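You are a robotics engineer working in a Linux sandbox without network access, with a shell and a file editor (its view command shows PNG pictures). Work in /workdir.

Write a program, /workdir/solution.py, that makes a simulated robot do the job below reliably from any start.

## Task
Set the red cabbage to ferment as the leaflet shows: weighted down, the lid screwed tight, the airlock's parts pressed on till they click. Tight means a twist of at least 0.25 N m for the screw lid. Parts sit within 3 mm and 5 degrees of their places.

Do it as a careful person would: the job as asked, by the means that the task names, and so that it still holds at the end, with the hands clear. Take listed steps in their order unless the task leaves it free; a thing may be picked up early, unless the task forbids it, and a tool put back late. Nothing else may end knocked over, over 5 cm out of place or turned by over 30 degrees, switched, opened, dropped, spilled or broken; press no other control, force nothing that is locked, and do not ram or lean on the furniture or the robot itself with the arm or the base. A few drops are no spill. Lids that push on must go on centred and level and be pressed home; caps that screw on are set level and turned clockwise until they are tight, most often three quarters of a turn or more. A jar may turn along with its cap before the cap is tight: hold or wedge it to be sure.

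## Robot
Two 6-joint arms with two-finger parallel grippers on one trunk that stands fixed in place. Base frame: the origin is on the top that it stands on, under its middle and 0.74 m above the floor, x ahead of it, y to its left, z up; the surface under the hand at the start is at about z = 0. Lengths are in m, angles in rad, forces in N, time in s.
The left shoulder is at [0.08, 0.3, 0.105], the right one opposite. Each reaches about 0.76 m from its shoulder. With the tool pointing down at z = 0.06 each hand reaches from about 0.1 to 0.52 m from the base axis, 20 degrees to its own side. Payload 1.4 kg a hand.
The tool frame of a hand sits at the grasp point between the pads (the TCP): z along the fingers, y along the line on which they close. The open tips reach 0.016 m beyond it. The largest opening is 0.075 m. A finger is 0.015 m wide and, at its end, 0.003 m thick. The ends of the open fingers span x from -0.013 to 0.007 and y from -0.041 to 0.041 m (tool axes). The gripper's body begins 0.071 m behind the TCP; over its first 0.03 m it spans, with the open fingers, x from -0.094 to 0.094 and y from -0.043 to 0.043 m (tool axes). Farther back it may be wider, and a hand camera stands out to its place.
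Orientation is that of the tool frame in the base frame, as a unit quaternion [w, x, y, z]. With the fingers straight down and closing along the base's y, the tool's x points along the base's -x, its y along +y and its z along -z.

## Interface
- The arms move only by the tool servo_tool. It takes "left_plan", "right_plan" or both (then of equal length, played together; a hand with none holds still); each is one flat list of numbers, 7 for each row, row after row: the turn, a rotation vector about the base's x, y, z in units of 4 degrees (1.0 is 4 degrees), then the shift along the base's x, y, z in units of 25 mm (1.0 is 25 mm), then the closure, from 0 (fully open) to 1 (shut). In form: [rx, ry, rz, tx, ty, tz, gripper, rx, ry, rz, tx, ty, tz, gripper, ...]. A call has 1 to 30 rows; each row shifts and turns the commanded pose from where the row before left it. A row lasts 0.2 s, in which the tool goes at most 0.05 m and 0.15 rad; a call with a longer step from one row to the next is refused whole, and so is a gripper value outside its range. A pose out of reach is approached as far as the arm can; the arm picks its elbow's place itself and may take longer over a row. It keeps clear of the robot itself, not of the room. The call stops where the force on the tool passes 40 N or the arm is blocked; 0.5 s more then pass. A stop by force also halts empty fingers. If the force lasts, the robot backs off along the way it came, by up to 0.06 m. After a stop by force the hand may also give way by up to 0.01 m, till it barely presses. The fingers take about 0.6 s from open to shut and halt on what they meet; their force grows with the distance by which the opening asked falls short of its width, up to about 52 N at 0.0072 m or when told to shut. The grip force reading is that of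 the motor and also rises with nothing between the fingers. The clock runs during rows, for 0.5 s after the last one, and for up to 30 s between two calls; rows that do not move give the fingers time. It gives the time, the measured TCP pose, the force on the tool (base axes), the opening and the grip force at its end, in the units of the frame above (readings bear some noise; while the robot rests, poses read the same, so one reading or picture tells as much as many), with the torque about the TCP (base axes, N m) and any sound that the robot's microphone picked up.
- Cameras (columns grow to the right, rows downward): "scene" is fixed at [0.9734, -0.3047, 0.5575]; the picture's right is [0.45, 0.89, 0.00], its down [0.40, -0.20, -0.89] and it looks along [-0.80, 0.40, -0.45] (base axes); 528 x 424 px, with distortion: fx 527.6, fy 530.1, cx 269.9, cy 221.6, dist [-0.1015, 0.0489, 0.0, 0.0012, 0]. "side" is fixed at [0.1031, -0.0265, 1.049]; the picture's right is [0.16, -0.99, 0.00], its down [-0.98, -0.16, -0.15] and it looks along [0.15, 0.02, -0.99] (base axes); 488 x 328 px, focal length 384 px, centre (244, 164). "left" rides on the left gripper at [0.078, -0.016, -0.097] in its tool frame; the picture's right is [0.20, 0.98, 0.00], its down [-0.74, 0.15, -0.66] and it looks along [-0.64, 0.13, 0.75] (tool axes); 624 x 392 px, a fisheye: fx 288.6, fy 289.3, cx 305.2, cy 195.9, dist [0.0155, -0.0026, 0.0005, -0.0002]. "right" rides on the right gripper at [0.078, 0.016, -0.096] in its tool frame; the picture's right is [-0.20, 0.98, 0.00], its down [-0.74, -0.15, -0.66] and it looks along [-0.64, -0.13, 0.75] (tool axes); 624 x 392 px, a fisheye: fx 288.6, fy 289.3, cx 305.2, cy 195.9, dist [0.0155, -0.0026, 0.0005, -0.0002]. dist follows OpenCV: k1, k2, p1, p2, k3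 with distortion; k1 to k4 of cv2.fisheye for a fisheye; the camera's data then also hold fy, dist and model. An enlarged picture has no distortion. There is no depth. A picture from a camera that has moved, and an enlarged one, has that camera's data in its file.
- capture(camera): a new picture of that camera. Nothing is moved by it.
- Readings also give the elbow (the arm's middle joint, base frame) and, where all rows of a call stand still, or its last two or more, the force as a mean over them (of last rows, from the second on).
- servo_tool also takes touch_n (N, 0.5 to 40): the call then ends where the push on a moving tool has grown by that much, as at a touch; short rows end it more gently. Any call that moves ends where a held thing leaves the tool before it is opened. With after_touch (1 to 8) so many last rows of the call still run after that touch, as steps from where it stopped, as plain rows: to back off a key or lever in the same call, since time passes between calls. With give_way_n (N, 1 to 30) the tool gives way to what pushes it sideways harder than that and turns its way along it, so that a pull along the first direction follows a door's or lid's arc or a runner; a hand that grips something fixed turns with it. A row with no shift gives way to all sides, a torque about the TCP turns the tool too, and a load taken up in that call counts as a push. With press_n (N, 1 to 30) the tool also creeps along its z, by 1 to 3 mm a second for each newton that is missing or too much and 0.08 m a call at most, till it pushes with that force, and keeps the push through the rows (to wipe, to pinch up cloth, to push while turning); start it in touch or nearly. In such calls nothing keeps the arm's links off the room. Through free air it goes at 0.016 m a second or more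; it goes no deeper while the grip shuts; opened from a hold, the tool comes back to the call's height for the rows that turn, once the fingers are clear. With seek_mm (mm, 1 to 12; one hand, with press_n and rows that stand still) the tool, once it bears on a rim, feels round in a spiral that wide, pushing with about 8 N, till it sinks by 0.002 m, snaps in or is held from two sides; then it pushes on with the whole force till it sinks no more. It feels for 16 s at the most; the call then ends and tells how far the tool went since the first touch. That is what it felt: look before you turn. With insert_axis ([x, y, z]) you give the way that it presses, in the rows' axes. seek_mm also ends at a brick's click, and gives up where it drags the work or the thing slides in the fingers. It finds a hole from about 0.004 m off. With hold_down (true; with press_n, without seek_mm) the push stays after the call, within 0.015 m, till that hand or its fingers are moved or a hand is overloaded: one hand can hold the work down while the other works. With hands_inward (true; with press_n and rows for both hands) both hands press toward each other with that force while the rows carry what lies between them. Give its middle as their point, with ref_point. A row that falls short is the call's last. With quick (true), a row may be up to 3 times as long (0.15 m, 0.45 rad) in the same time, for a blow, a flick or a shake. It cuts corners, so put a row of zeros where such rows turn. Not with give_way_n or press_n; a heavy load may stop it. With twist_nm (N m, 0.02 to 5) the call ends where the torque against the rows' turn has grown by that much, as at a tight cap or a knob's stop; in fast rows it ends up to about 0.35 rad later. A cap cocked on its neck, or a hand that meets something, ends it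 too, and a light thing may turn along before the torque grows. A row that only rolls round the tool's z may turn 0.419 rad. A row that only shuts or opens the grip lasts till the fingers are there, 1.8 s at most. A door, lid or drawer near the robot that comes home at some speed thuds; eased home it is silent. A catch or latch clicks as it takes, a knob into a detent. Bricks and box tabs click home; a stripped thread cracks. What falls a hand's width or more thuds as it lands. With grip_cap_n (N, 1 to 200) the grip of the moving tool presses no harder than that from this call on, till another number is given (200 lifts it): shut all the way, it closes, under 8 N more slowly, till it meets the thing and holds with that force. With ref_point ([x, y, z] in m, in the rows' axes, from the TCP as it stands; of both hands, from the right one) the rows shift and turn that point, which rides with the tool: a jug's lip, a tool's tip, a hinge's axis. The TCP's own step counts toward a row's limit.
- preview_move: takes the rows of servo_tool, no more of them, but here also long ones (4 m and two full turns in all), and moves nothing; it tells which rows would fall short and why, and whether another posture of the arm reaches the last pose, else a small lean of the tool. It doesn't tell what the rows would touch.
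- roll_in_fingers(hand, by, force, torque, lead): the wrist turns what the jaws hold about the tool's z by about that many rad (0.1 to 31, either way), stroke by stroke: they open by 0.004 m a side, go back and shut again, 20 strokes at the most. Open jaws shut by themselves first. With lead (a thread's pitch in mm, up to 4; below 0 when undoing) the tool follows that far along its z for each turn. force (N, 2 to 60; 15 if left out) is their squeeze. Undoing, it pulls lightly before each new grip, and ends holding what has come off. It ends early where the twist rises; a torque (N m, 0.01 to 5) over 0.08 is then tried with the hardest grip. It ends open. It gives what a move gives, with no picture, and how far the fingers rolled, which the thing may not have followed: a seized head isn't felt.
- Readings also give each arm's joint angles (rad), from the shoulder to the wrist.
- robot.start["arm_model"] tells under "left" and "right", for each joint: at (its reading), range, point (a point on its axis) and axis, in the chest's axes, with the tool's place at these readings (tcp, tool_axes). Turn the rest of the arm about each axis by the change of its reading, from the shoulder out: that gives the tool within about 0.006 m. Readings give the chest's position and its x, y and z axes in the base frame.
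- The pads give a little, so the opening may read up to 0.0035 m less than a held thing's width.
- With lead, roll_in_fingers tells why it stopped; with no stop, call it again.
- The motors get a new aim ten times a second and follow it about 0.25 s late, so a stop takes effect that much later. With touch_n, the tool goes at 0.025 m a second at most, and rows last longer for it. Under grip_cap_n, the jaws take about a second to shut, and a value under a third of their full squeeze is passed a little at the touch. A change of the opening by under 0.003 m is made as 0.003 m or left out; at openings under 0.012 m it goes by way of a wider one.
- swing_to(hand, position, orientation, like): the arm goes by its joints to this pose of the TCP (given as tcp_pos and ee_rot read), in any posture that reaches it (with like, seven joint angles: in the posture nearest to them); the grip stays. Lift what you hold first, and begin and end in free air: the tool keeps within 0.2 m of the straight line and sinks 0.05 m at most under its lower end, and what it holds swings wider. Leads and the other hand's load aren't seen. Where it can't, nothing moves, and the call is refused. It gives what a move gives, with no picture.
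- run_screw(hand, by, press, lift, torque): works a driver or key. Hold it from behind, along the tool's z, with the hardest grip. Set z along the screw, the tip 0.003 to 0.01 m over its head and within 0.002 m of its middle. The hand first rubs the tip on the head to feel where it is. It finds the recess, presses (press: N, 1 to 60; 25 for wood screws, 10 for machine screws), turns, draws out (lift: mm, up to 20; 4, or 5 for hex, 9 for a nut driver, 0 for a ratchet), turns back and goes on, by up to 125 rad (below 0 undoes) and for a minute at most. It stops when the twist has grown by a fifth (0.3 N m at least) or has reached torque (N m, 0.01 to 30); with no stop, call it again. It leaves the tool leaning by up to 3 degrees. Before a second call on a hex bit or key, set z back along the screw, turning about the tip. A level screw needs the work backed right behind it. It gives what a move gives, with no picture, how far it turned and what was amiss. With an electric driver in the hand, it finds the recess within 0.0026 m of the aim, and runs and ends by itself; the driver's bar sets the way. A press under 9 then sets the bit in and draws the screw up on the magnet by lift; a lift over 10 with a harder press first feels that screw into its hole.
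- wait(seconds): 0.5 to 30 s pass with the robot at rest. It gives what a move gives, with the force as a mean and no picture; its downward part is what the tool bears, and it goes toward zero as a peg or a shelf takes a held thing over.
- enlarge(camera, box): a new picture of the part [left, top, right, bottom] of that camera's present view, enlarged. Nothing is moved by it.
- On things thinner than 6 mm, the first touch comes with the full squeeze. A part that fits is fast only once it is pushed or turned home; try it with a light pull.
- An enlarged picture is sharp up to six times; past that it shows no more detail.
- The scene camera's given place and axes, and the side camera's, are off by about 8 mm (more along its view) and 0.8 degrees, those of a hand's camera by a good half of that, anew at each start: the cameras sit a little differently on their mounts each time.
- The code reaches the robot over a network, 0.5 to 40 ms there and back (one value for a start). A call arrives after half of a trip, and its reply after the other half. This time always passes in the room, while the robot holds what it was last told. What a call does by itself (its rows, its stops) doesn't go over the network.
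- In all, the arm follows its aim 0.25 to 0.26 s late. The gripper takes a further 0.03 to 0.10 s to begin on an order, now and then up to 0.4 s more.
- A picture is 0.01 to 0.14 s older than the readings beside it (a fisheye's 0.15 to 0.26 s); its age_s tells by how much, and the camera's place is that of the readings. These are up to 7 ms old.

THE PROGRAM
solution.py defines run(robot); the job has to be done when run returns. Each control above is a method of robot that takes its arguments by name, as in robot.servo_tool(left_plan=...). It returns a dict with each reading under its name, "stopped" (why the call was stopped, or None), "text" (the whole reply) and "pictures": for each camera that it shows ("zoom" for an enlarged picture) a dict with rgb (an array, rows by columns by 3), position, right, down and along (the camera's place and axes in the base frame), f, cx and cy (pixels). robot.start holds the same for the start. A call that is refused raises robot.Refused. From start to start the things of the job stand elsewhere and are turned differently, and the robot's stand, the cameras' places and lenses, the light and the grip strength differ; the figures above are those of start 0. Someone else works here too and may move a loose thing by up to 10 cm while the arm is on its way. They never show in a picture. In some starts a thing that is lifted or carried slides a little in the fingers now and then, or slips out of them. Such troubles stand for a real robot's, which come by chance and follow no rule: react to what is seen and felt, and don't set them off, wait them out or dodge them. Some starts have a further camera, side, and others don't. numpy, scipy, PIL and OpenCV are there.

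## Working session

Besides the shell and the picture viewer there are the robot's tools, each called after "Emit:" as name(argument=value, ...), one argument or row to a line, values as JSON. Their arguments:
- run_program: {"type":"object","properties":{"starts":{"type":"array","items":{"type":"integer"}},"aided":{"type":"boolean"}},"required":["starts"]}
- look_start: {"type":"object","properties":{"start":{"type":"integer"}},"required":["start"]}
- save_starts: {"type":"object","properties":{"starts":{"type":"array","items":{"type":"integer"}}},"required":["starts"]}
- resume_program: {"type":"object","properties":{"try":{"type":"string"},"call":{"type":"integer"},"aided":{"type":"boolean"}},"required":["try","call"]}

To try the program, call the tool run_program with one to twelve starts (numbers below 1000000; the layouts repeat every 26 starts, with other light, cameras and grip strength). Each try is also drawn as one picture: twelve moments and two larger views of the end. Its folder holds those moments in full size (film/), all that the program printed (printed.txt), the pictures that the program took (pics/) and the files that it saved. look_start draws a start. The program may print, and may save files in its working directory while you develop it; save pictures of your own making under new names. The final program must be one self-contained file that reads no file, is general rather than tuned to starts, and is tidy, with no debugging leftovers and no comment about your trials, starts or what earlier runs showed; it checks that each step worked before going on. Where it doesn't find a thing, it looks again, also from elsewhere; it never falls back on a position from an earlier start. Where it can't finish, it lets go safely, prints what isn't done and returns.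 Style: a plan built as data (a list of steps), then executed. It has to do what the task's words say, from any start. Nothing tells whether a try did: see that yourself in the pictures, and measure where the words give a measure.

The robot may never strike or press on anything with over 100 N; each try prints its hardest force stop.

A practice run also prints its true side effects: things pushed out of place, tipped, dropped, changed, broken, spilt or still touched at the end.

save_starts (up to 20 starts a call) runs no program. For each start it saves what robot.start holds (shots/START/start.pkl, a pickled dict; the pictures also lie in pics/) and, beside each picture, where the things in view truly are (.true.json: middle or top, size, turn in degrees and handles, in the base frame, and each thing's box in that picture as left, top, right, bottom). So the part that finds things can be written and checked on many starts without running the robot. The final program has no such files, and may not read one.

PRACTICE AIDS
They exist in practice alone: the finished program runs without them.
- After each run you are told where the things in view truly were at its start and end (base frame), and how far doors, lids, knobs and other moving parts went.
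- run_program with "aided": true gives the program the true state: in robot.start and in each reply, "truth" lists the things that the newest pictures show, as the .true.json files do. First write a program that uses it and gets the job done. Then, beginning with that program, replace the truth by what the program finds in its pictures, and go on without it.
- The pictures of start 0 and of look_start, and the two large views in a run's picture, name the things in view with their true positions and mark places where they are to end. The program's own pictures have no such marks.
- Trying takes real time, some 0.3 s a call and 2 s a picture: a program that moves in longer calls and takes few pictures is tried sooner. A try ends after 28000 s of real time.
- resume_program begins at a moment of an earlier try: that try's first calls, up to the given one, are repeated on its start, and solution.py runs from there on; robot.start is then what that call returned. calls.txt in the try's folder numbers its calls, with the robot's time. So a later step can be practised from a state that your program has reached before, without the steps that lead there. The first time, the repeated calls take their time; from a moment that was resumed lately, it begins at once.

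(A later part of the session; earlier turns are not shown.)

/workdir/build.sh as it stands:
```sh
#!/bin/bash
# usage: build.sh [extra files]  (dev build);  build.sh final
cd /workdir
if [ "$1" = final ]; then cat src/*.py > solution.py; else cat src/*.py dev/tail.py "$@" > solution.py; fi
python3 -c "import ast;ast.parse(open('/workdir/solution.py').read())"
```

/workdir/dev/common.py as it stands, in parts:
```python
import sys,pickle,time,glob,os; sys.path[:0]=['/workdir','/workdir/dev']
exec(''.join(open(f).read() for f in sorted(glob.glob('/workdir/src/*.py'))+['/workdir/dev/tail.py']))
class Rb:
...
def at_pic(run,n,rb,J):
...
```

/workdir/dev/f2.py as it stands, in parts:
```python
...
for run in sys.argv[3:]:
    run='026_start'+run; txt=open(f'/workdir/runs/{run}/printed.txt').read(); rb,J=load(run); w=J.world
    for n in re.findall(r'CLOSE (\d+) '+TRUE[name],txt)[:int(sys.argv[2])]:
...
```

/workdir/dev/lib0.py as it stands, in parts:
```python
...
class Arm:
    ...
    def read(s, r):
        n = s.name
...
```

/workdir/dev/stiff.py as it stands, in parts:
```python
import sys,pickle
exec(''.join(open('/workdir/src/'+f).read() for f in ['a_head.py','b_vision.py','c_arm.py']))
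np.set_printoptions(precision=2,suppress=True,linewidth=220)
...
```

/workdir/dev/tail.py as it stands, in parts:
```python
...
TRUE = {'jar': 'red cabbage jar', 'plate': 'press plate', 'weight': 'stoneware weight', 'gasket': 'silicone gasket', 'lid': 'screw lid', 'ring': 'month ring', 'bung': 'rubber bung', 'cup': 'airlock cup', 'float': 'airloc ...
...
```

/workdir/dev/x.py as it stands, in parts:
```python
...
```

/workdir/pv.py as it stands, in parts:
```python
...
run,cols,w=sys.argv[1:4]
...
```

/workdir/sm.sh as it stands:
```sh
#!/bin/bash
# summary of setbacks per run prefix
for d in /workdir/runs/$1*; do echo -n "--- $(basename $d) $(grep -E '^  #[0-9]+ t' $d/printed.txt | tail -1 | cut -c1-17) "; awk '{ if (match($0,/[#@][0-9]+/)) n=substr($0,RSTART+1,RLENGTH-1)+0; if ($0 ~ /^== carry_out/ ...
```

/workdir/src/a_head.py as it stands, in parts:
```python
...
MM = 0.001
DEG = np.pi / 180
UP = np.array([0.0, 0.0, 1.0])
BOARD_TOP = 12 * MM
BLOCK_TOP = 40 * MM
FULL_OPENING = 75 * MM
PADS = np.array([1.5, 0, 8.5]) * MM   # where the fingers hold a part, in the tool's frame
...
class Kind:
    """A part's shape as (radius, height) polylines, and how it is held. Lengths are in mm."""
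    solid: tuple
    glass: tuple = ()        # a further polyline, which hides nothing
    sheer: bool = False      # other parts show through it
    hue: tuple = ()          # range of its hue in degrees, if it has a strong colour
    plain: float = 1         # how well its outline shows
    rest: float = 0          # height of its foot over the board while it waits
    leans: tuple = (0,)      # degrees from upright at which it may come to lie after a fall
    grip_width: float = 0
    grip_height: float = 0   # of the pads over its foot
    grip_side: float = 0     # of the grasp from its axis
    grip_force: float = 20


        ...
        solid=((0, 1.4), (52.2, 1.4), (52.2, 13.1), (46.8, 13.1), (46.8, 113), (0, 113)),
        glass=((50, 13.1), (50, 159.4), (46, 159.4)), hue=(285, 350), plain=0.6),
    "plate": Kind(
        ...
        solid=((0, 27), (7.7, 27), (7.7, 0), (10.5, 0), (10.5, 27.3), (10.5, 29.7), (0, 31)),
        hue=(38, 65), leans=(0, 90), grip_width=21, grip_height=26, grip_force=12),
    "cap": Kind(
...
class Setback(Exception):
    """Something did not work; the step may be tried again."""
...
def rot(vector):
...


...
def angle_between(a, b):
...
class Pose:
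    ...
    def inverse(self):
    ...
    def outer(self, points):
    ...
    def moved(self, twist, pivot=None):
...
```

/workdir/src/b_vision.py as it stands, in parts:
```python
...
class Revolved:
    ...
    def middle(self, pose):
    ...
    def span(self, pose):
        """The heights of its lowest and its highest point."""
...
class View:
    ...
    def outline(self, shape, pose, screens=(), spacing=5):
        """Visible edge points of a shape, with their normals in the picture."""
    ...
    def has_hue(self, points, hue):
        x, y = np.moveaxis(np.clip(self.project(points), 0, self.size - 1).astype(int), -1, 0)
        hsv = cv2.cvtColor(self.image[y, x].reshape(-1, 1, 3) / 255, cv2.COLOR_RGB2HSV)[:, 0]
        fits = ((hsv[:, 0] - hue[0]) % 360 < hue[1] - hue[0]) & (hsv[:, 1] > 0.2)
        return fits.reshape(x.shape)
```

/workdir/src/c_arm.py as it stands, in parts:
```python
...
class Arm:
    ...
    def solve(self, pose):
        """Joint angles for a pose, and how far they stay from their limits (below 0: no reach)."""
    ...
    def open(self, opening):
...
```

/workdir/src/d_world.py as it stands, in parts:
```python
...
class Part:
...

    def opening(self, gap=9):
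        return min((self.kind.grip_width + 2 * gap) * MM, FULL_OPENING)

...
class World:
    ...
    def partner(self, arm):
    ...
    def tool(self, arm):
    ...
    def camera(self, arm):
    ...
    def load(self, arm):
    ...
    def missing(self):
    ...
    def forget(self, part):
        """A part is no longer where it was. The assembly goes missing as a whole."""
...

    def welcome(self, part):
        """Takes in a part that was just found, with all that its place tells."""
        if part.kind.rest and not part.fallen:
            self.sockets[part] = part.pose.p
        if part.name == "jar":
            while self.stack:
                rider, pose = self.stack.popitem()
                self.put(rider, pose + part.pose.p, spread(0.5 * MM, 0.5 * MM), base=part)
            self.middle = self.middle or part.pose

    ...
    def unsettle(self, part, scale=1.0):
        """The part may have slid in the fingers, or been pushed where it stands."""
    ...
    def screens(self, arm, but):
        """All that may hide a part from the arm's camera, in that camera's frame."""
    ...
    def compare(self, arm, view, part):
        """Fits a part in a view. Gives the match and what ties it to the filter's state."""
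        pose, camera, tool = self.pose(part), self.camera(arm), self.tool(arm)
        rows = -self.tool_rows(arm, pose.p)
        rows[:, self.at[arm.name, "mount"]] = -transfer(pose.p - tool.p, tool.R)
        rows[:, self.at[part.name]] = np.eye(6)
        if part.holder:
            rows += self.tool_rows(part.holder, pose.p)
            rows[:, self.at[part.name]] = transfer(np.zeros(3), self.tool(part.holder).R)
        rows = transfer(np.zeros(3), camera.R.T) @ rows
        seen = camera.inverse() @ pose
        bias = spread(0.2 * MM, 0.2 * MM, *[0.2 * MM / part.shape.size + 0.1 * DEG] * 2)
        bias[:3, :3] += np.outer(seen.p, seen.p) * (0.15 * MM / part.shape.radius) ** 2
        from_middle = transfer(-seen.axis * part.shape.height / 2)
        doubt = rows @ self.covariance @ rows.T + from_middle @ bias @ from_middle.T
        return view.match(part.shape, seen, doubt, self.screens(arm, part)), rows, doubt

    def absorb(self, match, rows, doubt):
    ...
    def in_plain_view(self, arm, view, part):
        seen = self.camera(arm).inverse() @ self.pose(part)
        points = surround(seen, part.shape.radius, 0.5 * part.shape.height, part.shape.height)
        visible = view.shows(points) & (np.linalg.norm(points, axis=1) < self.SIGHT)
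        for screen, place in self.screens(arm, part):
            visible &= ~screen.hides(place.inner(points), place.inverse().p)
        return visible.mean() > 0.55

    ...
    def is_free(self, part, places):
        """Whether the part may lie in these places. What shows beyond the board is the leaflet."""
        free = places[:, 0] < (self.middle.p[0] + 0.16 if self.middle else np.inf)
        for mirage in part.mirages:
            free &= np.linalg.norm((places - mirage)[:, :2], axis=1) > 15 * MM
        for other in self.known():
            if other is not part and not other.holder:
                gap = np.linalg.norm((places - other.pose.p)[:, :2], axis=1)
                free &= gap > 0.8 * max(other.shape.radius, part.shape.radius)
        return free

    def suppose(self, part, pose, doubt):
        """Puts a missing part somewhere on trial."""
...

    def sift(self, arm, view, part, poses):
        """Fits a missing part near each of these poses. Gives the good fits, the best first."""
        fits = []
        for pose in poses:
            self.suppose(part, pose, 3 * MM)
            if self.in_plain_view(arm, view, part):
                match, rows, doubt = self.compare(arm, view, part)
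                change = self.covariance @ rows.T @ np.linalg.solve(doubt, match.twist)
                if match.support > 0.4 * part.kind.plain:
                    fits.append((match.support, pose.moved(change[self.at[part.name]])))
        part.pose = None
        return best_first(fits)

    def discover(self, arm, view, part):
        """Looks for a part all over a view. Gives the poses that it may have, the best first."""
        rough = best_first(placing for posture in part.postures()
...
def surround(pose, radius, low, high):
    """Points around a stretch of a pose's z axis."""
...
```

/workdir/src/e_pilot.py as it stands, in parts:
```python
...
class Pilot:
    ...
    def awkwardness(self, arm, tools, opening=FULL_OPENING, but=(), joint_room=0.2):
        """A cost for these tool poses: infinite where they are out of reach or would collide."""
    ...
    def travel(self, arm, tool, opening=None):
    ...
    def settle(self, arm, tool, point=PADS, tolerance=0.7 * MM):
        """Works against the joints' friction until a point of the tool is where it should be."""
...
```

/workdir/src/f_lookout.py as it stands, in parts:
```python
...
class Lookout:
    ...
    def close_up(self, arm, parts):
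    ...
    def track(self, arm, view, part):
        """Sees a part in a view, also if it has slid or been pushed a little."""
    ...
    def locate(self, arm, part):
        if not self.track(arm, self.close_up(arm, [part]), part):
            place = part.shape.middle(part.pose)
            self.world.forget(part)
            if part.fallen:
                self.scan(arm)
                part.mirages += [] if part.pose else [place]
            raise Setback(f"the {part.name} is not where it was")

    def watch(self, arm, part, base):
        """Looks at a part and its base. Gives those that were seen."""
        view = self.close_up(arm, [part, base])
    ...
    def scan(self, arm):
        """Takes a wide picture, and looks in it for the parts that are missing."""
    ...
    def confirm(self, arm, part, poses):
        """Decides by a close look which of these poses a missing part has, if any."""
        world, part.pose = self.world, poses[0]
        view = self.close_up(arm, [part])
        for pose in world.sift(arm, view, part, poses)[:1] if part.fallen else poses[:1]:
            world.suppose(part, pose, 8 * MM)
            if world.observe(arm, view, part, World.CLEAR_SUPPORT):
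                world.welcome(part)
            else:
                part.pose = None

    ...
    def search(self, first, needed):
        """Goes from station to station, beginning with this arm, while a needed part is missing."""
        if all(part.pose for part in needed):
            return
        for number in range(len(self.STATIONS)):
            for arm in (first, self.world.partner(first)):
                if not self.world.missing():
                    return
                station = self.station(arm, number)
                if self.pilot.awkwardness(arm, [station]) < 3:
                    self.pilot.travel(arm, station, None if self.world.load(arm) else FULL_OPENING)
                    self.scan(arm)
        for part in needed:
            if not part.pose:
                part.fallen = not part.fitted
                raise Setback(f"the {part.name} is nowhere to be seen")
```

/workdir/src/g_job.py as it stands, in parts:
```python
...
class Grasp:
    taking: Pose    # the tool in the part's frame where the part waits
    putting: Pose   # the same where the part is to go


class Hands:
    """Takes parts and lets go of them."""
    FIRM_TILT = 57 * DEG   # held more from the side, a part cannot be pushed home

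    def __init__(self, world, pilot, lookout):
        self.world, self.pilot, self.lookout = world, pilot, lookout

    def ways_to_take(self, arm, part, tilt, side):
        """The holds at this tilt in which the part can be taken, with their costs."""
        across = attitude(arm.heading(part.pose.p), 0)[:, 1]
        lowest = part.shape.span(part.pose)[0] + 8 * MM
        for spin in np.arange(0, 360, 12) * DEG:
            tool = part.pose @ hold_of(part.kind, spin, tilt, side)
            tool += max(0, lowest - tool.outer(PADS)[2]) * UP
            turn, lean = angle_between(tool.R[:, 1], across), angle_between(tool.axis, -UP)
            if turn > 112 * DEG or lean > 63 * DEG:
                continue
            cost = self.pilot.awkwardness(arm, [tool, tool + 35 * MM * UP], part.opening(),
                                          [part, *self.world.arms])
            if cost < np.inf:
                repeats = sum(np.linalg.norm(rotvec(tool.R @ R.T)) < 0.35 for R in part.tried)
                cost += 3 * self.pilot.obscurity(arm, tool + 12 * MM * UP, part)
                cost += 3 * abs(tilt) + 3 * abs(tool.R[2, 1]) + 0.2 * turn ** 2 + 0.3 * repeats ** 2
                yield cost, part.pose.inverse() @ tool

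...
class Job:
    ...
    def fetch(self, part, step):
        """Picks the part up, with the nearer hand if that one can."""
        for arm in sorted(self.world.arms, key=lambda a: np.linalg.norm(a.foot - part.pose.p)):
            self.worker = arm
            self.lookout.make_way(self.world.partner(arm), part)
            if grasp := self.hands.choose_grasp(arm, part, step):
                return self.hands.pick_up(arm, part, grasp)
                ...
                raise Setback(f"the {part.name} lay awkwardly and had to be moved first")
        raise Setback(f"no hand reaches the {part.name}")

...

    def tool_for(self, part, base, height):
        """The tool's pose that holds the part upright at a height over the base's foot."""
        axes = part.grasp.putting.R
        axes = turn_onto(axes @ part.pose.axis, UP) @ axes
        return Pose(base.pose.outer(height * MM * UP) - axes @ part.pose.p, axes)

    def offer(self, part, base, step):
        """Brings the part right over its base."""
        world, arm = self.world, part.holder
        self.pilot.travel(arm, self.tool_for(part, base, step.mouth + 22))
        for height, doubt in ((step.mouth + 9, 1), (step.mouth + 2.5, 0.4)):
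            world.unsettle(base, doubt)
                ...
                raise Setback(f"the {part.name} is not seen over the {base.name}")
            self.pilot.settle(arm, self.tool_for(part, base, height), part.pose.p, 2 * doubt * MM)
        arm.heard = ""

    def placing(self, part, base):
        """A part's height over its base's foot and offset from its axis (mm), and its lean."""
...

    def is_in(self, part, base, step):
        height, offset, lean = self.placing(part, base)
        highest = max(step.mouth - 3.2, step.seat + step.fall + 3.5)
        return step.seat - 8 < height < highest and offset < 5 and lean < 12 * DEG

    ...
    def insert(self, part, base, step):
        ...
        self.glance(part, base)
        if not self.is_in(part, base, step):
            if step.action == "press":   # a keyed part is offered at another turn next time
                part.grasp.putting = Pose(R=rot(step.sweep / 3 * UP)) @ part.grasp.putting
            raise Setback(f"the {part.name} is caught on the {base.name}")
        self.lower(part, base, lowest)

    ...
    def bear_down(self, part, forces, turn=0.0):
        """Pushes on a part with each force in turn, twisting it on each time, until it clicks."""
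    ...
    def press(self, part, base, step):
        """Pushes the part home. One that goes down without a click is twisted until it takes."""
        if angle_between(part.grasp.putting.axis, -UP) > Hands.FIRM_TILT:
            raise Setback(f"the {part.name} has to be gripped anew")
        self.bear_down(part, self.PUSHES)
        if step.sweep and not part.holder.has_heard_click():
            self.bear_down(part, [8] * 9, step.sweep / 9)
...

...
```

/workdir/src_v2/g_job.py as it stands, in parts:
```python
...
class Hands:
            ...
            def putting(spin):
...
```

```bash
cd /workdir && cat > /tmp/e4.py <<'EOF'
import sys; sys.path.append('/workdir/dev'); from ed import sub
G='g_job.py'
sub(G,'''        lowest = part.shape.span(part.pose)[0] + 8 * MM
''','''        lowest = part.shape.span(part.pose)[0] + 8 * MM   # for a pad
''')
sub(G,'''            tool += max(0, lowest - tool.outer(PADS)[2]) * UP
            turn, lean = angle_between(tool.R[:, 1], across), angle_between(tool.axis, -UP)
            if turn > 112 * DEG or lean > 63 * DEG:
                continue
''','''            turn, lean = angle_between(tool.R[:, 1], across), angle_between(tool.axis, -UP)
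            slant = abs(tool.R[2, 1])   # of the line on which the fingers close
            if turn > 112 * DEG or lean > 63 * DEG or slant > 0.4:
                continue
            lift = max(0, lowest + slant * part.opening() / 2 - tool.outer(PADS)[2])
            tool += lift * UP
''')
sub(G,'''                cost += 3 * abs(tilt) + 3 * abs(tool.R[2, 1]) + 0.2 * turn ** 2 + 0.3 * repeats ** 2
                yield cost, part''','''                cost += 3 * abs(tilt) + 4 * slant + 0.5 * lift / MM + 0.2 * turn ** 2
                yield cost + 0.3 * repeats ** 2, part''')
sub(G,'''    putting: Pose   # the same where the part is to go
''','''    putting: Pose   # the same where the part is to go
    offers: int = 0
''')
sub(G,'''    def tool_for(self, part, base, height):
        """The tool's pose that holds the part upright at a height over the base's foot."""
        axes = part.grasp.putting.R
''','''    def tool_for(self, part, base, height, turn=0.0):
        """The tool's pose that holds the part upright at a height over the base's foot."""
        axes = rot(turn * UP) @ part.grasp.putting.R
''')
sub(G,'''        """Brings the part right over its base."""
        world, arm = self.world, part.holder
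        self.pilot.travel(arm, self.tool_for(part, base, step.mouth + 22))
''','''        """Brings the part right over its base; one that has to be turned, each time otherwise."""
        world, arm = self.world, part.holder
        turn = step.sweep / 3 * (part.grasp.offers % 4) if step.action == "press" else 0
        self.pilot.travel(arm, self.tool_for(part, base, step.mouth + 22, turn))
''')
sub(G,'''            self.pilot.settle(arm, self.tool_for(part, base, height), part.pose.p, 2 * doubt * MM)
        arm.heard = ""
''','''            tool = self.tool_for(part, base, height, turn)
            self.pilot.settle(arm, tool, part.pose.p, 2 * doubt * MM)
        part.grasp.offers += 1
        arm.heard = ""
''')
sub(G,'''    def is_in(self, part, base, step):
        height, offset, lean = self.placing(part, base)
        highest = max(step.mouth - 3.2, step.seat + step.fall + 3.5)
''','''    def is_in(self, part, base, step, depth=np.inf):
        """Whether the part is in its base as far as it goes freely, or at least by this depth."""
        height, offset, lean = self.placing(part, base)
        highest = max(step.mouth - depth, step.seat + step.fall + 3.5)
''')
sub(G,'''        if not self.is_in(part, base, step):
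            if step.action == "press":   # a keyed part is offered at another turn next time
                part.grasp.putting = Pose(R=rot(step.sweep / 3 * UP)) @ part.grasp.putting
''','''        if not self.is_in(part, base, step, depth=3.2):
''')
sub(G,'''        if angle_between(part.grasp.putting.axis, -UP) > Hands.FIRM_TILT:
            raise Setback(f"the {part.name} has to be gripped anew")
        self.bear_down(part, self.PUSHES)
''','''        firm = angle_between(part.grasp.putting.axis, -UP) < Hands.FIRM_TILT
        self.bear_down(part, self.PUSHES if firm else self.PUSHES[:2])
''')
sub(G,"a part cannot be pushed home","a part cannot be pushed hard")
sub(G,'''        raise Setback(f"no hand reaches''','''        self.world.disbelieve(part)
        raise Setback(f"no hand reaches''')
F='f_lookout.py'
sub(F,'''            place = part.shape.middle(part.pose)
            self.world.forget(part)
            if part.fallen:
                self.scan(arm)
                part.mirages += [] if part.pose else [place]
''','''            place = part.shape.middle(part.pose)
            self.world.forget(part)
            if part.fallen:
                self.scan(arm)
                part.mirages += [] if part.pose else [place]
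''')
sub(F,'''        for number in range(len(self.STATIONS)):
            for arm in (first, self.world.partner(first)):
                if not self.world.missing():
                    return
                station = self.station(arm, number)
                if self.pilot.awkwardness(arm, [station]) < 3:
                    self.pilot.travel(arm, station, None if self.world.load(arm) else FULL_OPENING)
                    self.scan(arm)
        for part in needed:
            if not part.pose:
                part.fallen = not part.fitted
''','''        tour = list(product(range(len(self.STATIONS)), (first, self.world.partner(first))))
        if any(part.fallen for part in needed):
            tour.sort(key=lambda stop: stop[1] is not first)
        for number, arm in tour:
            station = self.station(arm, number)
            if self.world.missing() and self.pilot.awkwardness(arm, [station]) < 3:
                self.pilot.travel(arm, station, None if self.world.load(arm) else FULL_OPENING)
                self.scan(arm)
        for part in needed:
            if not part.pose:
                part.fallen, part.mirages = not part.fitted, []
''')
D='d_world.py'
sub(D,'''    def welcome(self''','''    def disbelieve(self, part):
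        """A part may only have seemed to lie where it was found."""
        part.mirages.append(part.shape.middle(part.pose))
        self.forget(part)

    def welcome(self''')
sub(D,'''                gap = np.linalg.norm((places - other.pose.p)[:, :2], axis=1)
                free &= gap > 0.8 * max(other.shape.radius, part.shape.radius)
''','''                apart = sum if other.fitted else min if part.fallen else max
                gap = np.linalg.norm((places - other.pose.p)[:, :2], axis=1)
                free &= gap > 0.8 * apart((other.shape.radius, part.shape.radius))
''')
sub(D,'''        fits = []
        for pose in poses:
            self.suppose(part, pose, 3 * MM)
            if self.in_plain_view(arm, view, part):
                match, rows, doubt = self.compare(arm, view, part)
                change = self.covariance @ rows.T @ np.linalg.solve(doubt, match.twist)
                if match.support > 0.4 * part.kind.plain:
                    fits.append((match.support, pose.moved(change[self.at[part.name]])))
''','''        fits = []
        for pose in poses:
            self.suppose(part, pose, 3 * MM)
            if not self.in_plain_view(arm, view, part):
                continue
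            match, rows, doubt = self.compare(arm, view, part)
            change = self.covariance @ rows.T @ np.linalg.solve(doubt, match.twist)
            part.pose = pose.moved(change[self.at[part.name]])
            score = match.support - part.oddness()
            if (score > 0.4 * part.kind.plain and self.in_plain_view(arm, view, part)
                    and self.is_free(part, part.shape.middle(part.pose)[None])):
                fits.append((score, part.pose))
''')
sub(D,'''    def opening(self''','''    def oddness(self):
        """Grows as its pose departs from those in which it would rest on the board or the table."""
        lean = angle_between(self.pose.axis, UP) / DEG
        bottom = self.shape.span(self.pose)[0]
        afloat = max(0, -4 * MM - bottom, bottom - (BLOCK_TOP if self.kind.rest else 16 * MM))
        return 0.008 * min(abs(lean - each) for each in (0, *self.kind.leans)) + 10 * afloat

    def opening(self''')
sub(D,'''        points = surround(seen, part.shape.radius, 0.5 * part.shape.height, part.shape.height)
''','''        low = 0 if part.fallen else part.shape.height / 2
        points = surround(seen, part.shape.radius, low, part.shape.height)
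''')
EOF
python3 /tmp/e4.py; cd dev; cat > h1.py <<'EOF'
# share of the outline that has the part's hue beside it
from common import *
import re,collections
out=collections.defaultdict(list)
for run in sys.argv[1:]:
    txt=open(f'/workdir/runs/{run}/printed.txt').read(); rb,J=load(run); w=J.world
    todo=collections.defaultdict(set)
    for n,name in re.findall(r'@(\d+) . (gasket|ring|bung|float|cap) ok',txt): todo[int(n)].add(name)
    for n,names in todo.items():
        arm,view,pic,truth=at_pic(run,n,rb,J)
        for name in names:
            part=w.parts[name]; T=[t for t in truth if t['name']==TRUE[name]]
            if not part.pose or not T: continue
            w.unsettle(part); m=w.compare(arm,view,part)[0]
            if m.support<.33: continue
            seen=(w.camera(arm).inverse()@w.pose(part)).moved(m.twist)
            pts,nor=view.outline(part.shape,seen,w.screens(arm,part)); aside=np.c_[nor,0*nor[:,0]]*.7*MM
            share=(view.has_hue(pts+aside,part.kind.hue)|view.has_hue(pts-aside,part.kind.hue)).mean()
            err=np.linalg.norm(part.shape.middle(w.camera(arm)@seen)-T[0]['centre'])*1e3
            out[name].append((round(share,2),round(m.support,2),round(err),run[9:],n))
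for k,v in out.items(): print(k,len(v),np.percentile([x[0] for x in v],[5,50])*100,' '.join('%.2f/s%.2f/e%d/%s#%d'%x for x in sorted(v)[:6]))
EOF
export OMP_NUM_THREADS=1; (python3 h1.py 025_start{28,29,34,36,37,41,44,47} > /tmp/h_a.txt 2>&1 &); python3 h1.py 027_start{52,53,55,56,57,59,60,61}; sleep 10; cat /tmp/h_a.txt
```

```text
gasket 114 [84. 95.] 0.72/s0.93/e4/59#68 0.80/s0.73/e6/61#143 0.81/s0.93/e7/59#52 0.82/s0.90/e5/57#70 0.83/s0.88/e2/59#181 0.84/s0.78/e3/59#180
ring 115 [62. 82.] 0.45/s0.79/e5/56#276 0.49/s0.76/e4/56#273 0.49/s0.78/e5/56#280 0.60/s0.81/e6/57#337 0.62/s0.71/e5/57#20 0.62/s0.76/e3/61#294
cap 103 [40.2 80. ] 0.37/s0.80/e3/59#48 0.38/s0.73/e2/52#508 0.39/s0.82/e2/59#433 0.40/s0.65/e1/56#343 0.40/s0.71/e3/56#149 0.40/s0.71/e4/52#387
bung 172 [62.6 99. ] 0.00/s0.47/e22/52#481 0.12/s0.42/e167/52#608 0.38/s0.35/e4/55#446 0.40/s0.45/e5/61#380 0.42/s0.38/e4/59#415 0.45/s0.38/e4/57#416
float 109 [ 0.8 65. ] 0.00/s0.55/e15/55#478 0.00/s0.57/e9/57#488 0.00/s0.62/e12/60#458 0.00/s0.63/e3/56#408 0.00/s0.77/e5/56#403 0.00/s0.92/e3/56#391
gasket 147 [89. 98.] 0.84/s0.89/e10/44#28 0.85/s0.94/e7/34#32 0.86/s0.64/e3/28#165 0.86/s0.82/e3/29#151 0.86/s0.91/e15/47#20 0.88/s0.80/e12/44#167
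ring 103 [62.2 80. ] 0.00/s0.43/e269/41#281 0.00/s0.47/e268/41#379 0.00/s0.51/e268/41#352 0.00/s0.54/e266/41#325 0.00/s0.59/e268/41#308 0.62/s0.60/e11/44#28
cap 115 [69.7 84. ] 0.36/s0.70/e1/28#188 0.43/s0.70/e2/28#207 0.62/s0.77/e2/36#24 0.62/s0.87/e5/47#23 0.66/s0.76/e17/44#15 0.69/s0.86/e4/29#439
bung 143 [ 75.2 100. ] 0.36/s0.37/e4/34#361 0.42/s0.41/e11/44#414 0.43/s0.45/e2/28#431 0.47/s0.41/e6/37#426 0.64/s0.56/e5/36#377 0.69/s0.68/e8/37#372
float 82 [ 2.  53.5] 0.00/s0.59/e6/37#467 0.01/s0.56/e9/47#405 0.01/s0.57/e6/36#407 0.01/s0.57/e12/34#390 0.02/s0.52/e12/44#444 0.02/s0.72/e10/44#440
```

```bash
cd /workdir && python3 - <<'EOF'
import cv2,glob,numpy as np
L=[('027_start56',391),('027_start56',403),('027_start56',408),('027_start55',478),('027_start60',458),('027_start57',488),('025_start34',390),('027_start59',48)]
a=[cv2.resize(cv2.imread(f'/workdir/runs/{r}/ov_%03d.jpg'%n),(320,320),interpolation=cv2.INTER_AREA) for r,n in L]
cv2.imwrite('/workdir/pics/m.png',np.vstack([np.hstack(a[:4]),np.hstack(a[4:])]))
EOF
grep -h "SEAT float" runs/02[57]*/printed.txt | tr -s ' ' | tr '\n' ' '
```

```text
 SEAT float True [1.6 0.3 0.6]  SEAT float True [6.1 1.4 1.2]  SEAT float True [6.7 1.4 1.1]  SEAT float True [1.4 0.1 2. ]  SEAT float True [-0.9 0.6 2.4]  SEAT float True [6.6 1.2 1.6]  SEAT float True [7.1 1.1 0.8]  SEAT float True [6.6 0.5 1.6]  SEAT float True [2.7 0.4 3.3]  SEAT float True [0.5 1.3 1. ]  SEAT float True [0.5 1.3 0.7]  SEAT float True [0.4 1.3 0.3]  SEAT float True [0.8 0.7 1.2]  SEAT float True [0.6 1.5 0.1] 
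```

View /workdir/pics/m.png

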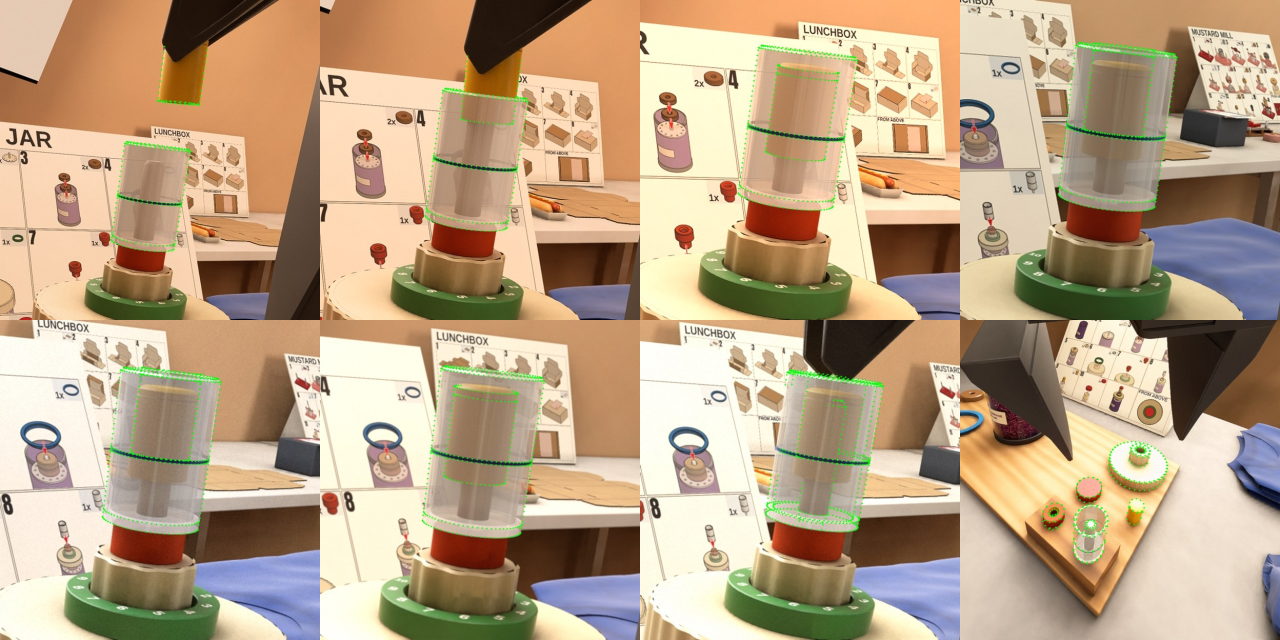

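```bash
cd /workdir && cat > /tmp/e5.py <<'EOF'
import sys; sys.path.append('/workdir/dev'); from ed import sub
sub('a_head.py','''    plain: float = 1 ''','''    veiled: bool = False     # it may be seen through glass, which takes its colour away
    plain: float = 1 ''')
sub('a_head.py','hue=(285, 350), plain=0.6','hue=(285, 350), veiled=True, plain=0.6')
sub('a_head.py','hue=(38, 65), leans','hue=(38, 65), veiled=True, leans')
sub('d_world.py','''        return view.match(part.shape, seen, doubt, self.screens(arm, part)), rows, doubt
''','''        screens = self.screens(arm, part)
        match = view.match(part.shape, seen, doubt, screens)
        if match.support and part.kind.hue and not part.kind.veiled:
            outline = view.outline(part.shape, seen.moved(match.twist), screens)
            match.support *= view.borders_on(*outline, part.kind.hue)
        return match, rows, doubt
''')
sub('b_vision.py','''        return fits.reshape(x.shape)
''','''        return fits.reshape(x.shape)

    def borders_on(self, points, normals, hue):
        """Whether about this hue shows along a fair share of an outline."""
        aside = 0.7 * MM * np.c_[normals, np.zeros(len(normals))]
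        sides = self.has_hue(np.array([points + aside, points - aside]), np.add(hue, (-4, 4)))
        return sides.any(axis=0).mean() > 0.2
''')
EOF
python3 /tmp/e5.py; cd dev; cat > f1.py <<'EOF'
from common import *
import re
names=sys.argv[1].split(',')
for name in names:
  for run in sys.argv[2:]:
    run='026_start'+run; txt=open(f'/workdir/runs/{run}/printed.txt').read(); rb,J=load(run); w=J.world; out=[]; tn=TRUE[name.split()[0]]; tt='?'
    for n,rest in re.findall(r'WIDE (\d+)((?:\s+CLOSE.*)*)',txt)[:8]:
        arm,view,pic,truth=at_pic(run,int(n),rb,J)
        if (arm.name=='left') == (name in ('cup','bung','float','cap')): continue
        part=w.parts[name]; part.fallen=True; part.pose=None; T=[t for t in truth if t['name']==tn]
        poses=w.discover(arm,view,part); tt=T[0]['tilt'] if T else tt
        if not poses: out.append('-'); continue
        p=poses[0]; w.suppose(part,p,.008); s=w.compare(arm,view,part)[0].support-part.oddness(); m=part.shape.middle(p)
        e=min([np.linalg.norm(m-t['centre']) for t in T]+[1])
        out.append(f"{s:.2f}/l{angle_between(p.axis,UP)/DEG:.0f}"+('' if e<.025 else f"PH#{n}{(m*1e3).astype(int)}".replace(' ',',')))
    print(name,run[9:],f'T{tt}',*out,flush=True)
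EOF
export OMP_NUM_THREADS=1; (python3 f1.py "cup" 0 1 2 3 4 5 6 7 8 9 11 12 > /tmp/f_a.txt 2>&1 &);  python3 f1.py "plate,weight 1,float,bung" 0 1 2 3 4 5 6 7 8 9 11 12 > /tmp/f_b.txt 2>&1; cat /tmp/f_a.txt /tmp/f_b.txt
```

```text
cup 0 T90 - 0.64/l91 0.40/l171PH#182[,297,-149,,,49] 0.71/l89
cup 1 T90 0.48/l93PH#171[338,-53,,24] 0.65/l91 - 0.67/l89
cup 2 T91 - - - 0.55/l91
cup 3 T90 0.68/l90 0.71/l91 0.47/l170PH#264[,227,-173,,,74] 0.72/l90
cup 4 T180 0.65/l179 0.29/l81PH#196[,172,-198,,,62] - 0.41/l158PH#214[,310,-126,,,68]
cup 5 T90 0.57/l89 - 0.56/l90 0.51/l173PH#200[,292,-142,,,46]
plate 0 T0 0.77/l0 0.78/l1 0.59/l3PH#179[273,167,,,9] 0.83/l0
plate 1 T0 0.72/l1 0.74/l1 0.55/l11PH#185[280,198,,19] 0.55/l10PH#195[284,208,,17]
plate 2 T0 0.73/l1 0.76/l1 0.78/l1 0.86/l1
plate 3 T0 0.78/l0 0.81/l0 0.90/l0 0.89/l0
plate 4 T10 0.56/l0PH#184[290,177,,12] 0.51/l2PH#193[284,172,,10] 0.77/l10 0.53/l2PH#210[283,195,,,9]
plate 5 T0 0.78/l1 0.80/l2 0.77/l1 0.83/l0
plate 6 T0 0.71/l0 0.78/l1 0.50/l8PH#295[275,189,,11] 0.53/l2PH#304[282,197,,,9]
plate 7 T0 0.80/l0 0.82/l0 0.85/l1 0.68/l5
plate 8 T138 - - 0.59/l4PH#217[229,157,,10] 0.61/l2PH#226[228,174,,,9]
plate 9 T0 0.78/l1 0.81/l1 0.77/l1 0.83/l0
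plate 11 T0 0.80/l1 0.82/l0 0.56/l3PH#179[234,197,,11] 0.47/l8PH#189[238,210,,,6]
plate 12 T0 0.78/l1 0.79/l1 0.84/l1 0.81/l0
weight 1 0 T0 0.77/l0 0.76/l1 - 0.61/l1
weight 1 1 T0 0.48/l1 0.52/l1 - 0.46/l3
weight 1 2 T0 0.82/l1 0.86/l1 - 0.60/l1
weight 1 3 T0 0.78/l0 0.65/l1 - 0.61/l2
weight 1 4 T0 0.73/l1 0.68/l2 - 0.59/l1
weight 1 5 T0 0.79/l1 0.67/l1 - 0.55/l1
weight 1 6 T0 0.68/l0 0.57/l0 0.71/l1 0.49/l11PH#304[267,270,,20]
weight 1 7 T0 0.76/l1 0.80/l2 - 0.62/l1
weight 1 8 T0 0.84/l1 0.78/l1 - 0.62/l1
weight 1 9 T0 0.73/l0 0.68/l1 - 0.49/l3
weight 1 11 T0 0.76/l0 0.69/l2 - 0.57/l1
weight 1 12 T0 0.72/l1 0.51/l2 - -
float 0 T90 0.63/l86 0.64/l94 0.32/l94PH#182[,260,-124,,,13] 0.67/l90
float 1 T90 0.75/l96 0.74/l95 0.74/l94 0.73/l89
float 2 T0 0.76/l4 0.74/l5 0.43/l83PH#188[,310,-185,,,18] 0.85/l2
float 3 T89 0.73/l88 0.71/l88 0.79/l94PH#264[,320,-139,,,17] -
float 4 T0 0.71/l5 0.78/l4 - 0.79/l2
float 5 T0 0.72/l4 0.69/l4 0.54/l95PH#190[,447,-115,,,11] 0.78/l1
float 6 T90 0.78/l91 0.77/l91 0.67/l87PH#298[,282,-155,,,,8] 0.70/l91PH#308[,292,-207,,,31]
float 7 T0 0.71/l3 0.82/l4 0.25/l89PH#188[,290,-148,,,,9] 0.88/l1
float 8 T0 0.79/l1 0.75/l4 - 0.87/l1
float 9 T0 0.70/l3 0.70/l3 0.65/l92PH#173[344,-17,,14] 0.83/l2
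float 11 T0 0.77/l3 0.79/l4 0.64/l97PH#183[,414,-126,,,20] 0.87/l1
float 12 T90 0.49/l86PH#198[,405,-254,,,15] 0.68/l95 0.62/l94 0.74/l90
bung 0 T0 0.64/l1 0.60/l1 0.59/l4 0.70/l2
bung 1 T47 0.63/l47 0.66/l43 0.64/l46 0.66/l46
bung 2 T180 0.76/l178 0.82/l178 0.62/l178 0.74/l178
bung 3 T28 0.62/l31 0.53/l83PH#255[279,-13,,46] 0.73/l28 0.73/l27
bung 4 T180 0.74/l176 0.73/l176PH#196[278,-10,,42] 0.72/l177 -
bung 5 T180 0.77/l178 0.81/l178 0.80/l179 0.73/l177
bung 6 T180 0.51/l178 0.56/l179 0.52/l173 0.75/l177
bung 7 T71 0.74/l71PH#173[267,-39,,42] 0.57/l65PH#180[268,-51,,43] 0.74/l71 0.72/l66
bung 8 T0 0.57/l3 0.52/l93PH#213[239,,,3,,46] 0.54/l26 0.49/l22
bung 9 T0 0.75/l2 0.61/l4 0.63/l2 0.63/l4
bung 11 T34 0.79/l36 0.71/l35PH#176[270,,-6,,39] 0.60/l35 -
bung 12 T65 0.78/l65 0.51/l85PH#207[237,,-7,,44] - 0.63/l65
```

```bash
cd /workdir && tail -6 /tmp/f_a.txt; cat > /tmp/e6.py <<'EOF'
import sys; sys.path.append('/workdir/dev'); from ed import sub
D='d_world.py'
s=open('/workdir/src/'+D).read(); a=s.index('    def oddness'); b=s.index('    def opening(self'); open('/workdir/src/'+D,'w').write(s[:a]+s[b:])
sub(D,'part.oddness()','self.oddness(part)')
sub(D,'''    def sift(self''','''    def oddness(self, part):
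        """Grows as a part's pose departs from those in which it could come to rest."""
        lean, bottom = angle_between(part.pose.axis, UP) / DEG, part.shape.span(part.pose)[0]
        on_block = any(np.linalg.norm(part.shape.middle(part.pose) - socket) < 50 * MM
                       for socket in self.sockets.values())
        afloat = max(0, -bottom - 4 * MM, bottom - 4 * MM - (BLOCK_TOP if on_block else BOARD_TOP))
        return 0.008 * min(abs(lean - each) for each in (0, *part.kind.leans)) + 0.01 * afloat / MM

    def check_ends(self, arm, view, part):
        """A part may look much the same either way round: keeps the way that fits better."""
        pose, support = part.pose, self.compare(arm, view, part)[0].support
        part.pose = pose @ Pose(part.shape.height * UP, rot([np.pi, 0, 0]))
        if self.compare(arm, view, part)[0].support < support + 0.02:
            part.pose = pose

    def sift(self''')
sub('f_lookout.py','''        if not self.track(arm, self.close_up(arm, [part]), part):
''','''        view = self.close_up(arm, [part])
        if not self.track(arm, view, part):
''')
sub('f_lookout.py','''is not where it was")
''','''is not where it was")
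        if part.fallen and len(part.kind.leans) > 1:
            self.world.check_ends(arm, view, part)
''')
EOF
python3 /tmp/e6.py; sed -i 's/part.oddness()/w.oddness(part)/' dev/f1.py; cd dev; cat > h2.py <<'EOF'
from common import *
import re
for run in ('027_start57','027_start59','027_start61'):
    txt=open(f'/workdir/runs/{run}/printed.txt').read(); rb,J=load(run); w=J.world; txt=txt[txt.index('T drop float'):]
    for n in re.findall(r'@(\d+) r float ok',txt)[:7]:
        arm,view,pic,truth=at_pic(run,int(n),rb,J); part=w.parts['float']
        if not part.pose or part.holder: continue
        w.unsettle(part); J.lookout.track(arm,view,part); a=w.compare(arm,view,part)[0].support; l=angle_between(part.pose.axis,UP)/DEG
        part.pose=part.pose@Pose(part.shape.height*UP,rot([np.pi,0,0])); print(run,n,'l%.0f %.2f flipped %.2f'%(l,a,w.compare(arm,view,part)[0].support))
for run,n,name in (('027_start58',365,'cup'),('027_start54',36,'plate'),('027_start54',43,'plate')):
    rb,J=load(run); w=J.world; arm,view,pic,truth=at_pic(run,n,rb,J); part=w.parts[name]
    print(run,[((part.shape.middle(p)*1e3).round(),round(angle_between(p.axis,UP)/DEG)) for p in w.discover(arm,view,part)][:3])
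EOF
python3 h2.py; cd ..;  python3 pv.py 027_start54 2 450 o36 o43
```

```text
cup 2 T91 - - - 0.55/l91
cup 3 T90 0.68/l90 0.71/l91 0.47/l170PH#264[,227,-173,,,74] 0.72/l90
cup 4 T180 0.65/l179 0.29/l81PH#196[,172,-198,,,62] - 0.41/l158PH#214[,310,-126,,,68]
cup 5 T90 0.57/l89 - 0.56/l90 0.51/l173PH#200[,292,-142,,,46]
cup 6 T90 0.58/l91 0.59/l91 0.47/l171PH#298[,325,-172,,,43] 0.56/l89
cup 7 T90 - - 0.51/l171PH#188[,287,-166,,,46] 0.51/l174PH#197[,283,-154,,,46]
027_start57 435 l90 0.82 flipped 0.58
027_start57 439 l90 0.88 flipped 0.57
027_start57 441 l90 0.90 flipped 0.56
027_start57 456 l2 0.84 flipped 0.53
027_start57 461 l0 0.81 flipped 0.55
027_start57 463 l0 0.81 flipped 0.56
027_start59 434 l6 0.53 flipped 0.43
027_start59 438 l3 0.78 flipped 0.53
027_start59 440 l2 0.70 flipped 0.47
027_start59 466 l0 0.64 flipped 0.47
027_start61 397 l90 0.73 flipped 0.53
027_start61 401 l90 0.84 flipped 0.54
027_start61 403 l90 0.87 flipped 0.54
027_start61 416 l1 0.84 flipped 0.53
027_start61 420 l1 0.81 flipped 0.53
027_start61 422 l0 0.84 flipped 0.53
027_start58 [(array([ 288., -186.,   29.]), 105)]
027_start54 [(array([437., 179.,  31.]), 1), (array([437., 178.,  31.]), 1), (array([438., 179.,  31.]), 1)]
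027_start54 [(array([432., 178.,  29.]), 1), (array([433., 177.,  29.]), 2), (array([434., 178.,  30.]), 2)]
```

View /workdir/pics/m.png

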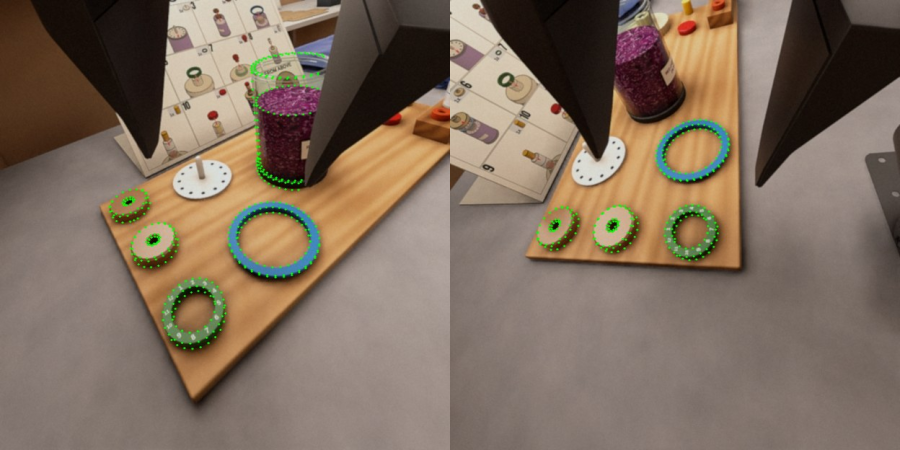

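```bash
cd /workdir && sed -i "s/^DROPS=.*/DROPS=[('plate','weight 1','weight 2','gasket','lid','ring','cap'),('bung',),('cup','float')]/" dev/x.py && ./build.sh dev/x.py && cat > sb.sh <<'EOF'
#!/bin/bash
/workdir/sm.sh $1 | sed -E 's/(plat|weig|gask|lid|ring|bung|cup|floa|cap)@[0-9]+ //g; s/\[THUD[0-9]*\]//g; s/stopped in row [0-9]+ \([a-z]+ hand\): //; s/; the commanded.*//; s/dropped on purpose/DROP/; s/lay awkwardly and had to be moved first/awkward/; s/ the / /g' | cut -c1-90 | awk '/^---/{printf "\n%s",$0;next}{sub(/^ +/,""); printf " %s",$0}' | tr -s ' '; echo
EOF
chmod +x sb.sh
```

```text
(no output)
```

Emit:
run_program(
  starts=[62,63,64,65,66,67,68,69,70,71],
  aided=true,
)

```text
start 62: the program ran to its end; ended at 1455 s after 806 calls; force stops 0; side effects: none; picture: runs/028_start62/film.png
truly, at the start (base frame, m): red cabbage jar middle [0.302, 0.061, 0.092], turned -91.0 degrees; press plate middle [0.378, 0.175, 0.034], turned -91.0 degrees; stoneware weight middle [0.397, 0.283, 0.02], turned -91.0 degrees; stoneware weight middle [0.312, 0.284, 0.02], turned -91.0 degrees; silicone gasket middle [0.228, 0.177, 0.017], turned -91.0 degrees; month ring middle [0.22, 0.287, 0.017], turned -91.0 degrees; airlock float middle [0.274, -0.238, 0.028], turned -91.0 degrees; screw lid middle [0.369, -0.194, 0.034], turned -91.0 degrees; rubber bung middle [0.195, -0.162, 0.039], turned -91.0 degrees; airlock cup middle [0.195, -0.219, 0.056], turned -91.0 degrees; airlock cap middle [0.27, -0.157, 0.018], turned -91.0 degrees; blue t-shirt middle [0.299, -0.478, 0.044], its own corners (two of the hem, then the upper outer ends) [[0.308, -0.572, 0.003], [0.281, -0.468, 0.002], [0.428, -0.559, 0.012], [0.24, -0.547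, 0.001]], the middle of its top edge [0.332, -0.368, 0.005], 12% lying open; airlock block middle [0.195, -0.192, 0.026], turned -91.0 degrees; folded blue t-shirt middle [0.617, -0.461, 0.009], turned -1.0 degrees; folded blue t-shirt middle [0.622, -0.478, 0.029], turned 1.0 degrees; beech work board middle [0.302, 0.029, 0.006], turned -91.0 degrees
truly, at the end (base frame, m): red cabbage jar middle [0.303, 0.061, 0.092], turned -91.0 degrees; press plate middle [0.305, 0.062, 0.146], turned -110.0 degrees; stoneware weight middle [0.305, 0.063, 0.151], turned -135.0 degrees; stoneware weight middle [0.306, 0.063, 0.136], turned -138.0 degrees; silicone gasket middle [0.302, 0.061, 0.17], turned -67.0 degrees; month ring middle [0.304, 0.062, 0.184], turned -177.0 degrees; airlock float middle [0.285, -0.36, 0.011], turned 93.0 degrees; screw lid middle [0.303, 0.061, 0.181], turned 176.0 degrees; rubber bung middle [0.303, 0.061, 0.202], turned -104.0 degrees; airlock cup middle [0.303, 0.061, 0.231], turned -35.0 degrees; airlock cap middle [0.27, -0.157, 0.018], turned -91.0 degrees; airlock block middle [0.197, -0.186, 0.026], turned -90.0 degrees; blue t-shirt middle [0.299, -0.478, 0.044], its own corners (two of the hem, then the upper outer ends) [[0.308, -0.572, 0.003], [0.281, -0.468, 0.002], [0.428, -0.559, 0.012], [0.24, -0.547, 0.001]], the middle of its top edge [0.332, -0.368, 0.005], 12% lying open; beech work board middle [0.302, 0.029, 0.006], turned -91.0 degrees; cabbage leaflet middle [0.562, -0.016, 0.133], turned -90.0 degrees
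                                                                                                                                                                                                                                                                                                                                                                                                                                                                                                                                                                                                                                                                                                                                                                                                                                                                                                                                                                                                                                                                                                                                                                                                                                                                                                                                                                                                                                                                                                                                                                                                                                                                                                                                                                                                                                                                                                                                                                                                                                                                                                                                                                                                                                                                                                                                                                                                                                                                                                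                                                                                                  .

start 63: the program ran to its end; ended at 3381 s after 893 calls; force stops 0; side effects: none; picture: runs/028_start63/film.png
truly, at the start (base frame, m): red cabbage jar middle [0.306, 0.081, 0.092], turned -91.0 degrees; press plate middle [0.383, 0.195, 0.034], turned -91.0 degrees; stoneware weight middle [0.401, 0.303, 0.02], turned -91.0 degrees; stoneware weight middle [0.316, 0.304, 0.02], turned -91.0 degrees; silicone gasket middle [0.233, 0.197, 0.017], turned -91.0 degrees; month ring middle [0.224, 0.307, 0.017], turned -91.0 degrees; airlock float middle [0.277, -0.219, 0.028], turned -91.0 degrees; screw lid middle [0.372, -0.174, 0.034], turned -91.0 degrees; rubber bung middle [0.199, -0.141, 0.039], turned -91.0 degrees; airlock cup middle [0.198, -0.198, 0.056], turned -91.0 degrees; airlock cap middle [0.273, -0.138, 0.018], turned -91.0 degrees; blue t-shirt middle [0.299, -0.478, 0.044], its own corners (two of the hem, then the upper outer ends) [[0.308, -0.572, 0.003], [0.281, -0.468, 0.002], [0.428, -0.559, 0.012], [0.24, -0.547, 0.001]], the middle of its top edge [0.332, -0.368, 0.005], 12% lying open; airlock block middle [0.198, -0.171, 0.026], turned -91.0 degrees; cabbage leaflet middle [0.584, 0.097, 0.133], turned -90.0 degrees; beech work board middle [0.306, 0.049, 0.006], turned -91.0 degrees; folded blue t-shirt middle [0.617, -0.461, 0.009], turned -1.0 degrees
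truly, at the end (base frame, m): red cabbage jar middle [0.303, 0.082, 0.092], turned -95.0 degrees; press plate middle [0.304, 0.081, 0.146], turned -122.0 degrees; stoneware weight middle [0.304, 0.08, 0.151], turned -130.0 degrees; stoneware weight middle [0.304, 0.081, 0.136], turned -131.0 degrees; silicone gasket middle [0.303, 0.082, 0.17], turned -85.0 degrees; month ring middle [0.302, 0.082, 0.184], turned -169.0 degrees; airlock float middle [0.277, -0.218, 0.028], turned -91.0 degrees; screw lid middle [0.303, 0.082, 0.181], turned 135.0 degrees; rubber bung middle [0.304, 0.082, 0.203], turned -67.0 degrees; airlock cup middle [0.206, -0.239, 0.032], turned 61.0 degrees; airlock cap middle [0.273, -0.137, 0.018], turned -91.0 degrees; airlock block middle [0.197, -0.162, 0.026], turned -90.0 degrees; blue t-shirt middle [0.299, -0.478, 0.044], its own corners (two of the hem, then the upper outer ends) [[0.308, -0.572, 0.003], [0.281, -0.468, 0.002], [0.428, -0.559, 0.012], [0.24, -0.547, 0.001]], the middle of its top edge [0.332, -0.368, 0.005], 12% lying open; beech work board middle [0.306, 0.049, 0.006], turned -91.0 degrees; cabbage leaflet middle [0.584, 0.097, 0.133], turned -90.0 degrees
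                                                                                                                                                                                                                                                                                                                                                                                                                                                                                                                                                                                                                                                                                                                                                                                                                                                                                                                                                                                                                                                                                                                                                                                                                                                                                                                                                                                                                                                                                                                                                                                                                                                                                                                                                                                                                                                                                                                                                                                                                                                                                                                                                                                                                                                                                                                                                                                                                                                                                                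                                                                                                  .

start 64: the program ran to its end; ended at 747 s after 566 calls; force stops 0; side effects: none; picture: runs/028_start64/film.png
truly, at the start (base frame, m): red cabbage jar middle [0.27, 0.05, 0.092], turned -86.0 degrees; press plate middle [0.337, 0.169, 0.034], turned -86.0 degrees; stoneware weight middle [0.347, 0.278, 0.02], turned -86.0 degrees; stoneware weight middle [0.263, 0.273, 0.02], turned -86.0 degrees; silicone gasket middle [0.188, 0.16, 0.017], turned -86.0 degrees; month ring middle [0.171, 0.269, 0.017], turned -86.0 degrees; airlock float middle [0.264, -0.251, 0.028], turned -86.0 degrees; screw lid middle [0.356, -0.199, 0.034], turned -86.0 degrees; rubber bung middle [0.181, -0.181, 0.039], turned -86.0 degrees; airlock cup middle [0.184, -0.237, 0.056], turned -86.0 degrees; airlock cap middle [0.254, -0.171, 0.018], turned -86.0 degrees; airlock block middle [0.183, -0.211, 0.026], turned -86.0 degrees; blue t-shirt middle [0.249, -0.528, 0.044], its own corners (two of the hem, then the upper outer ends) [[0.258, -0.622, 0.003], [0.231, -0.518, 0.002], [0.378, -0.609, 0.012], [0.19, -0.597, 0.001]], the middle of its top edge [0.282, -0.418, 0.005], 12% lying open; cabbage leaflet middle [0.579, -0.069, 0.133], turned -88.0 degrees; folded blue t-shirt middle [0.567, -0.511, 0.009], turned -1.0 degrees; folded blue t-shirt middle [0.572, -0.528, 0.029], turned 1.0 degrees
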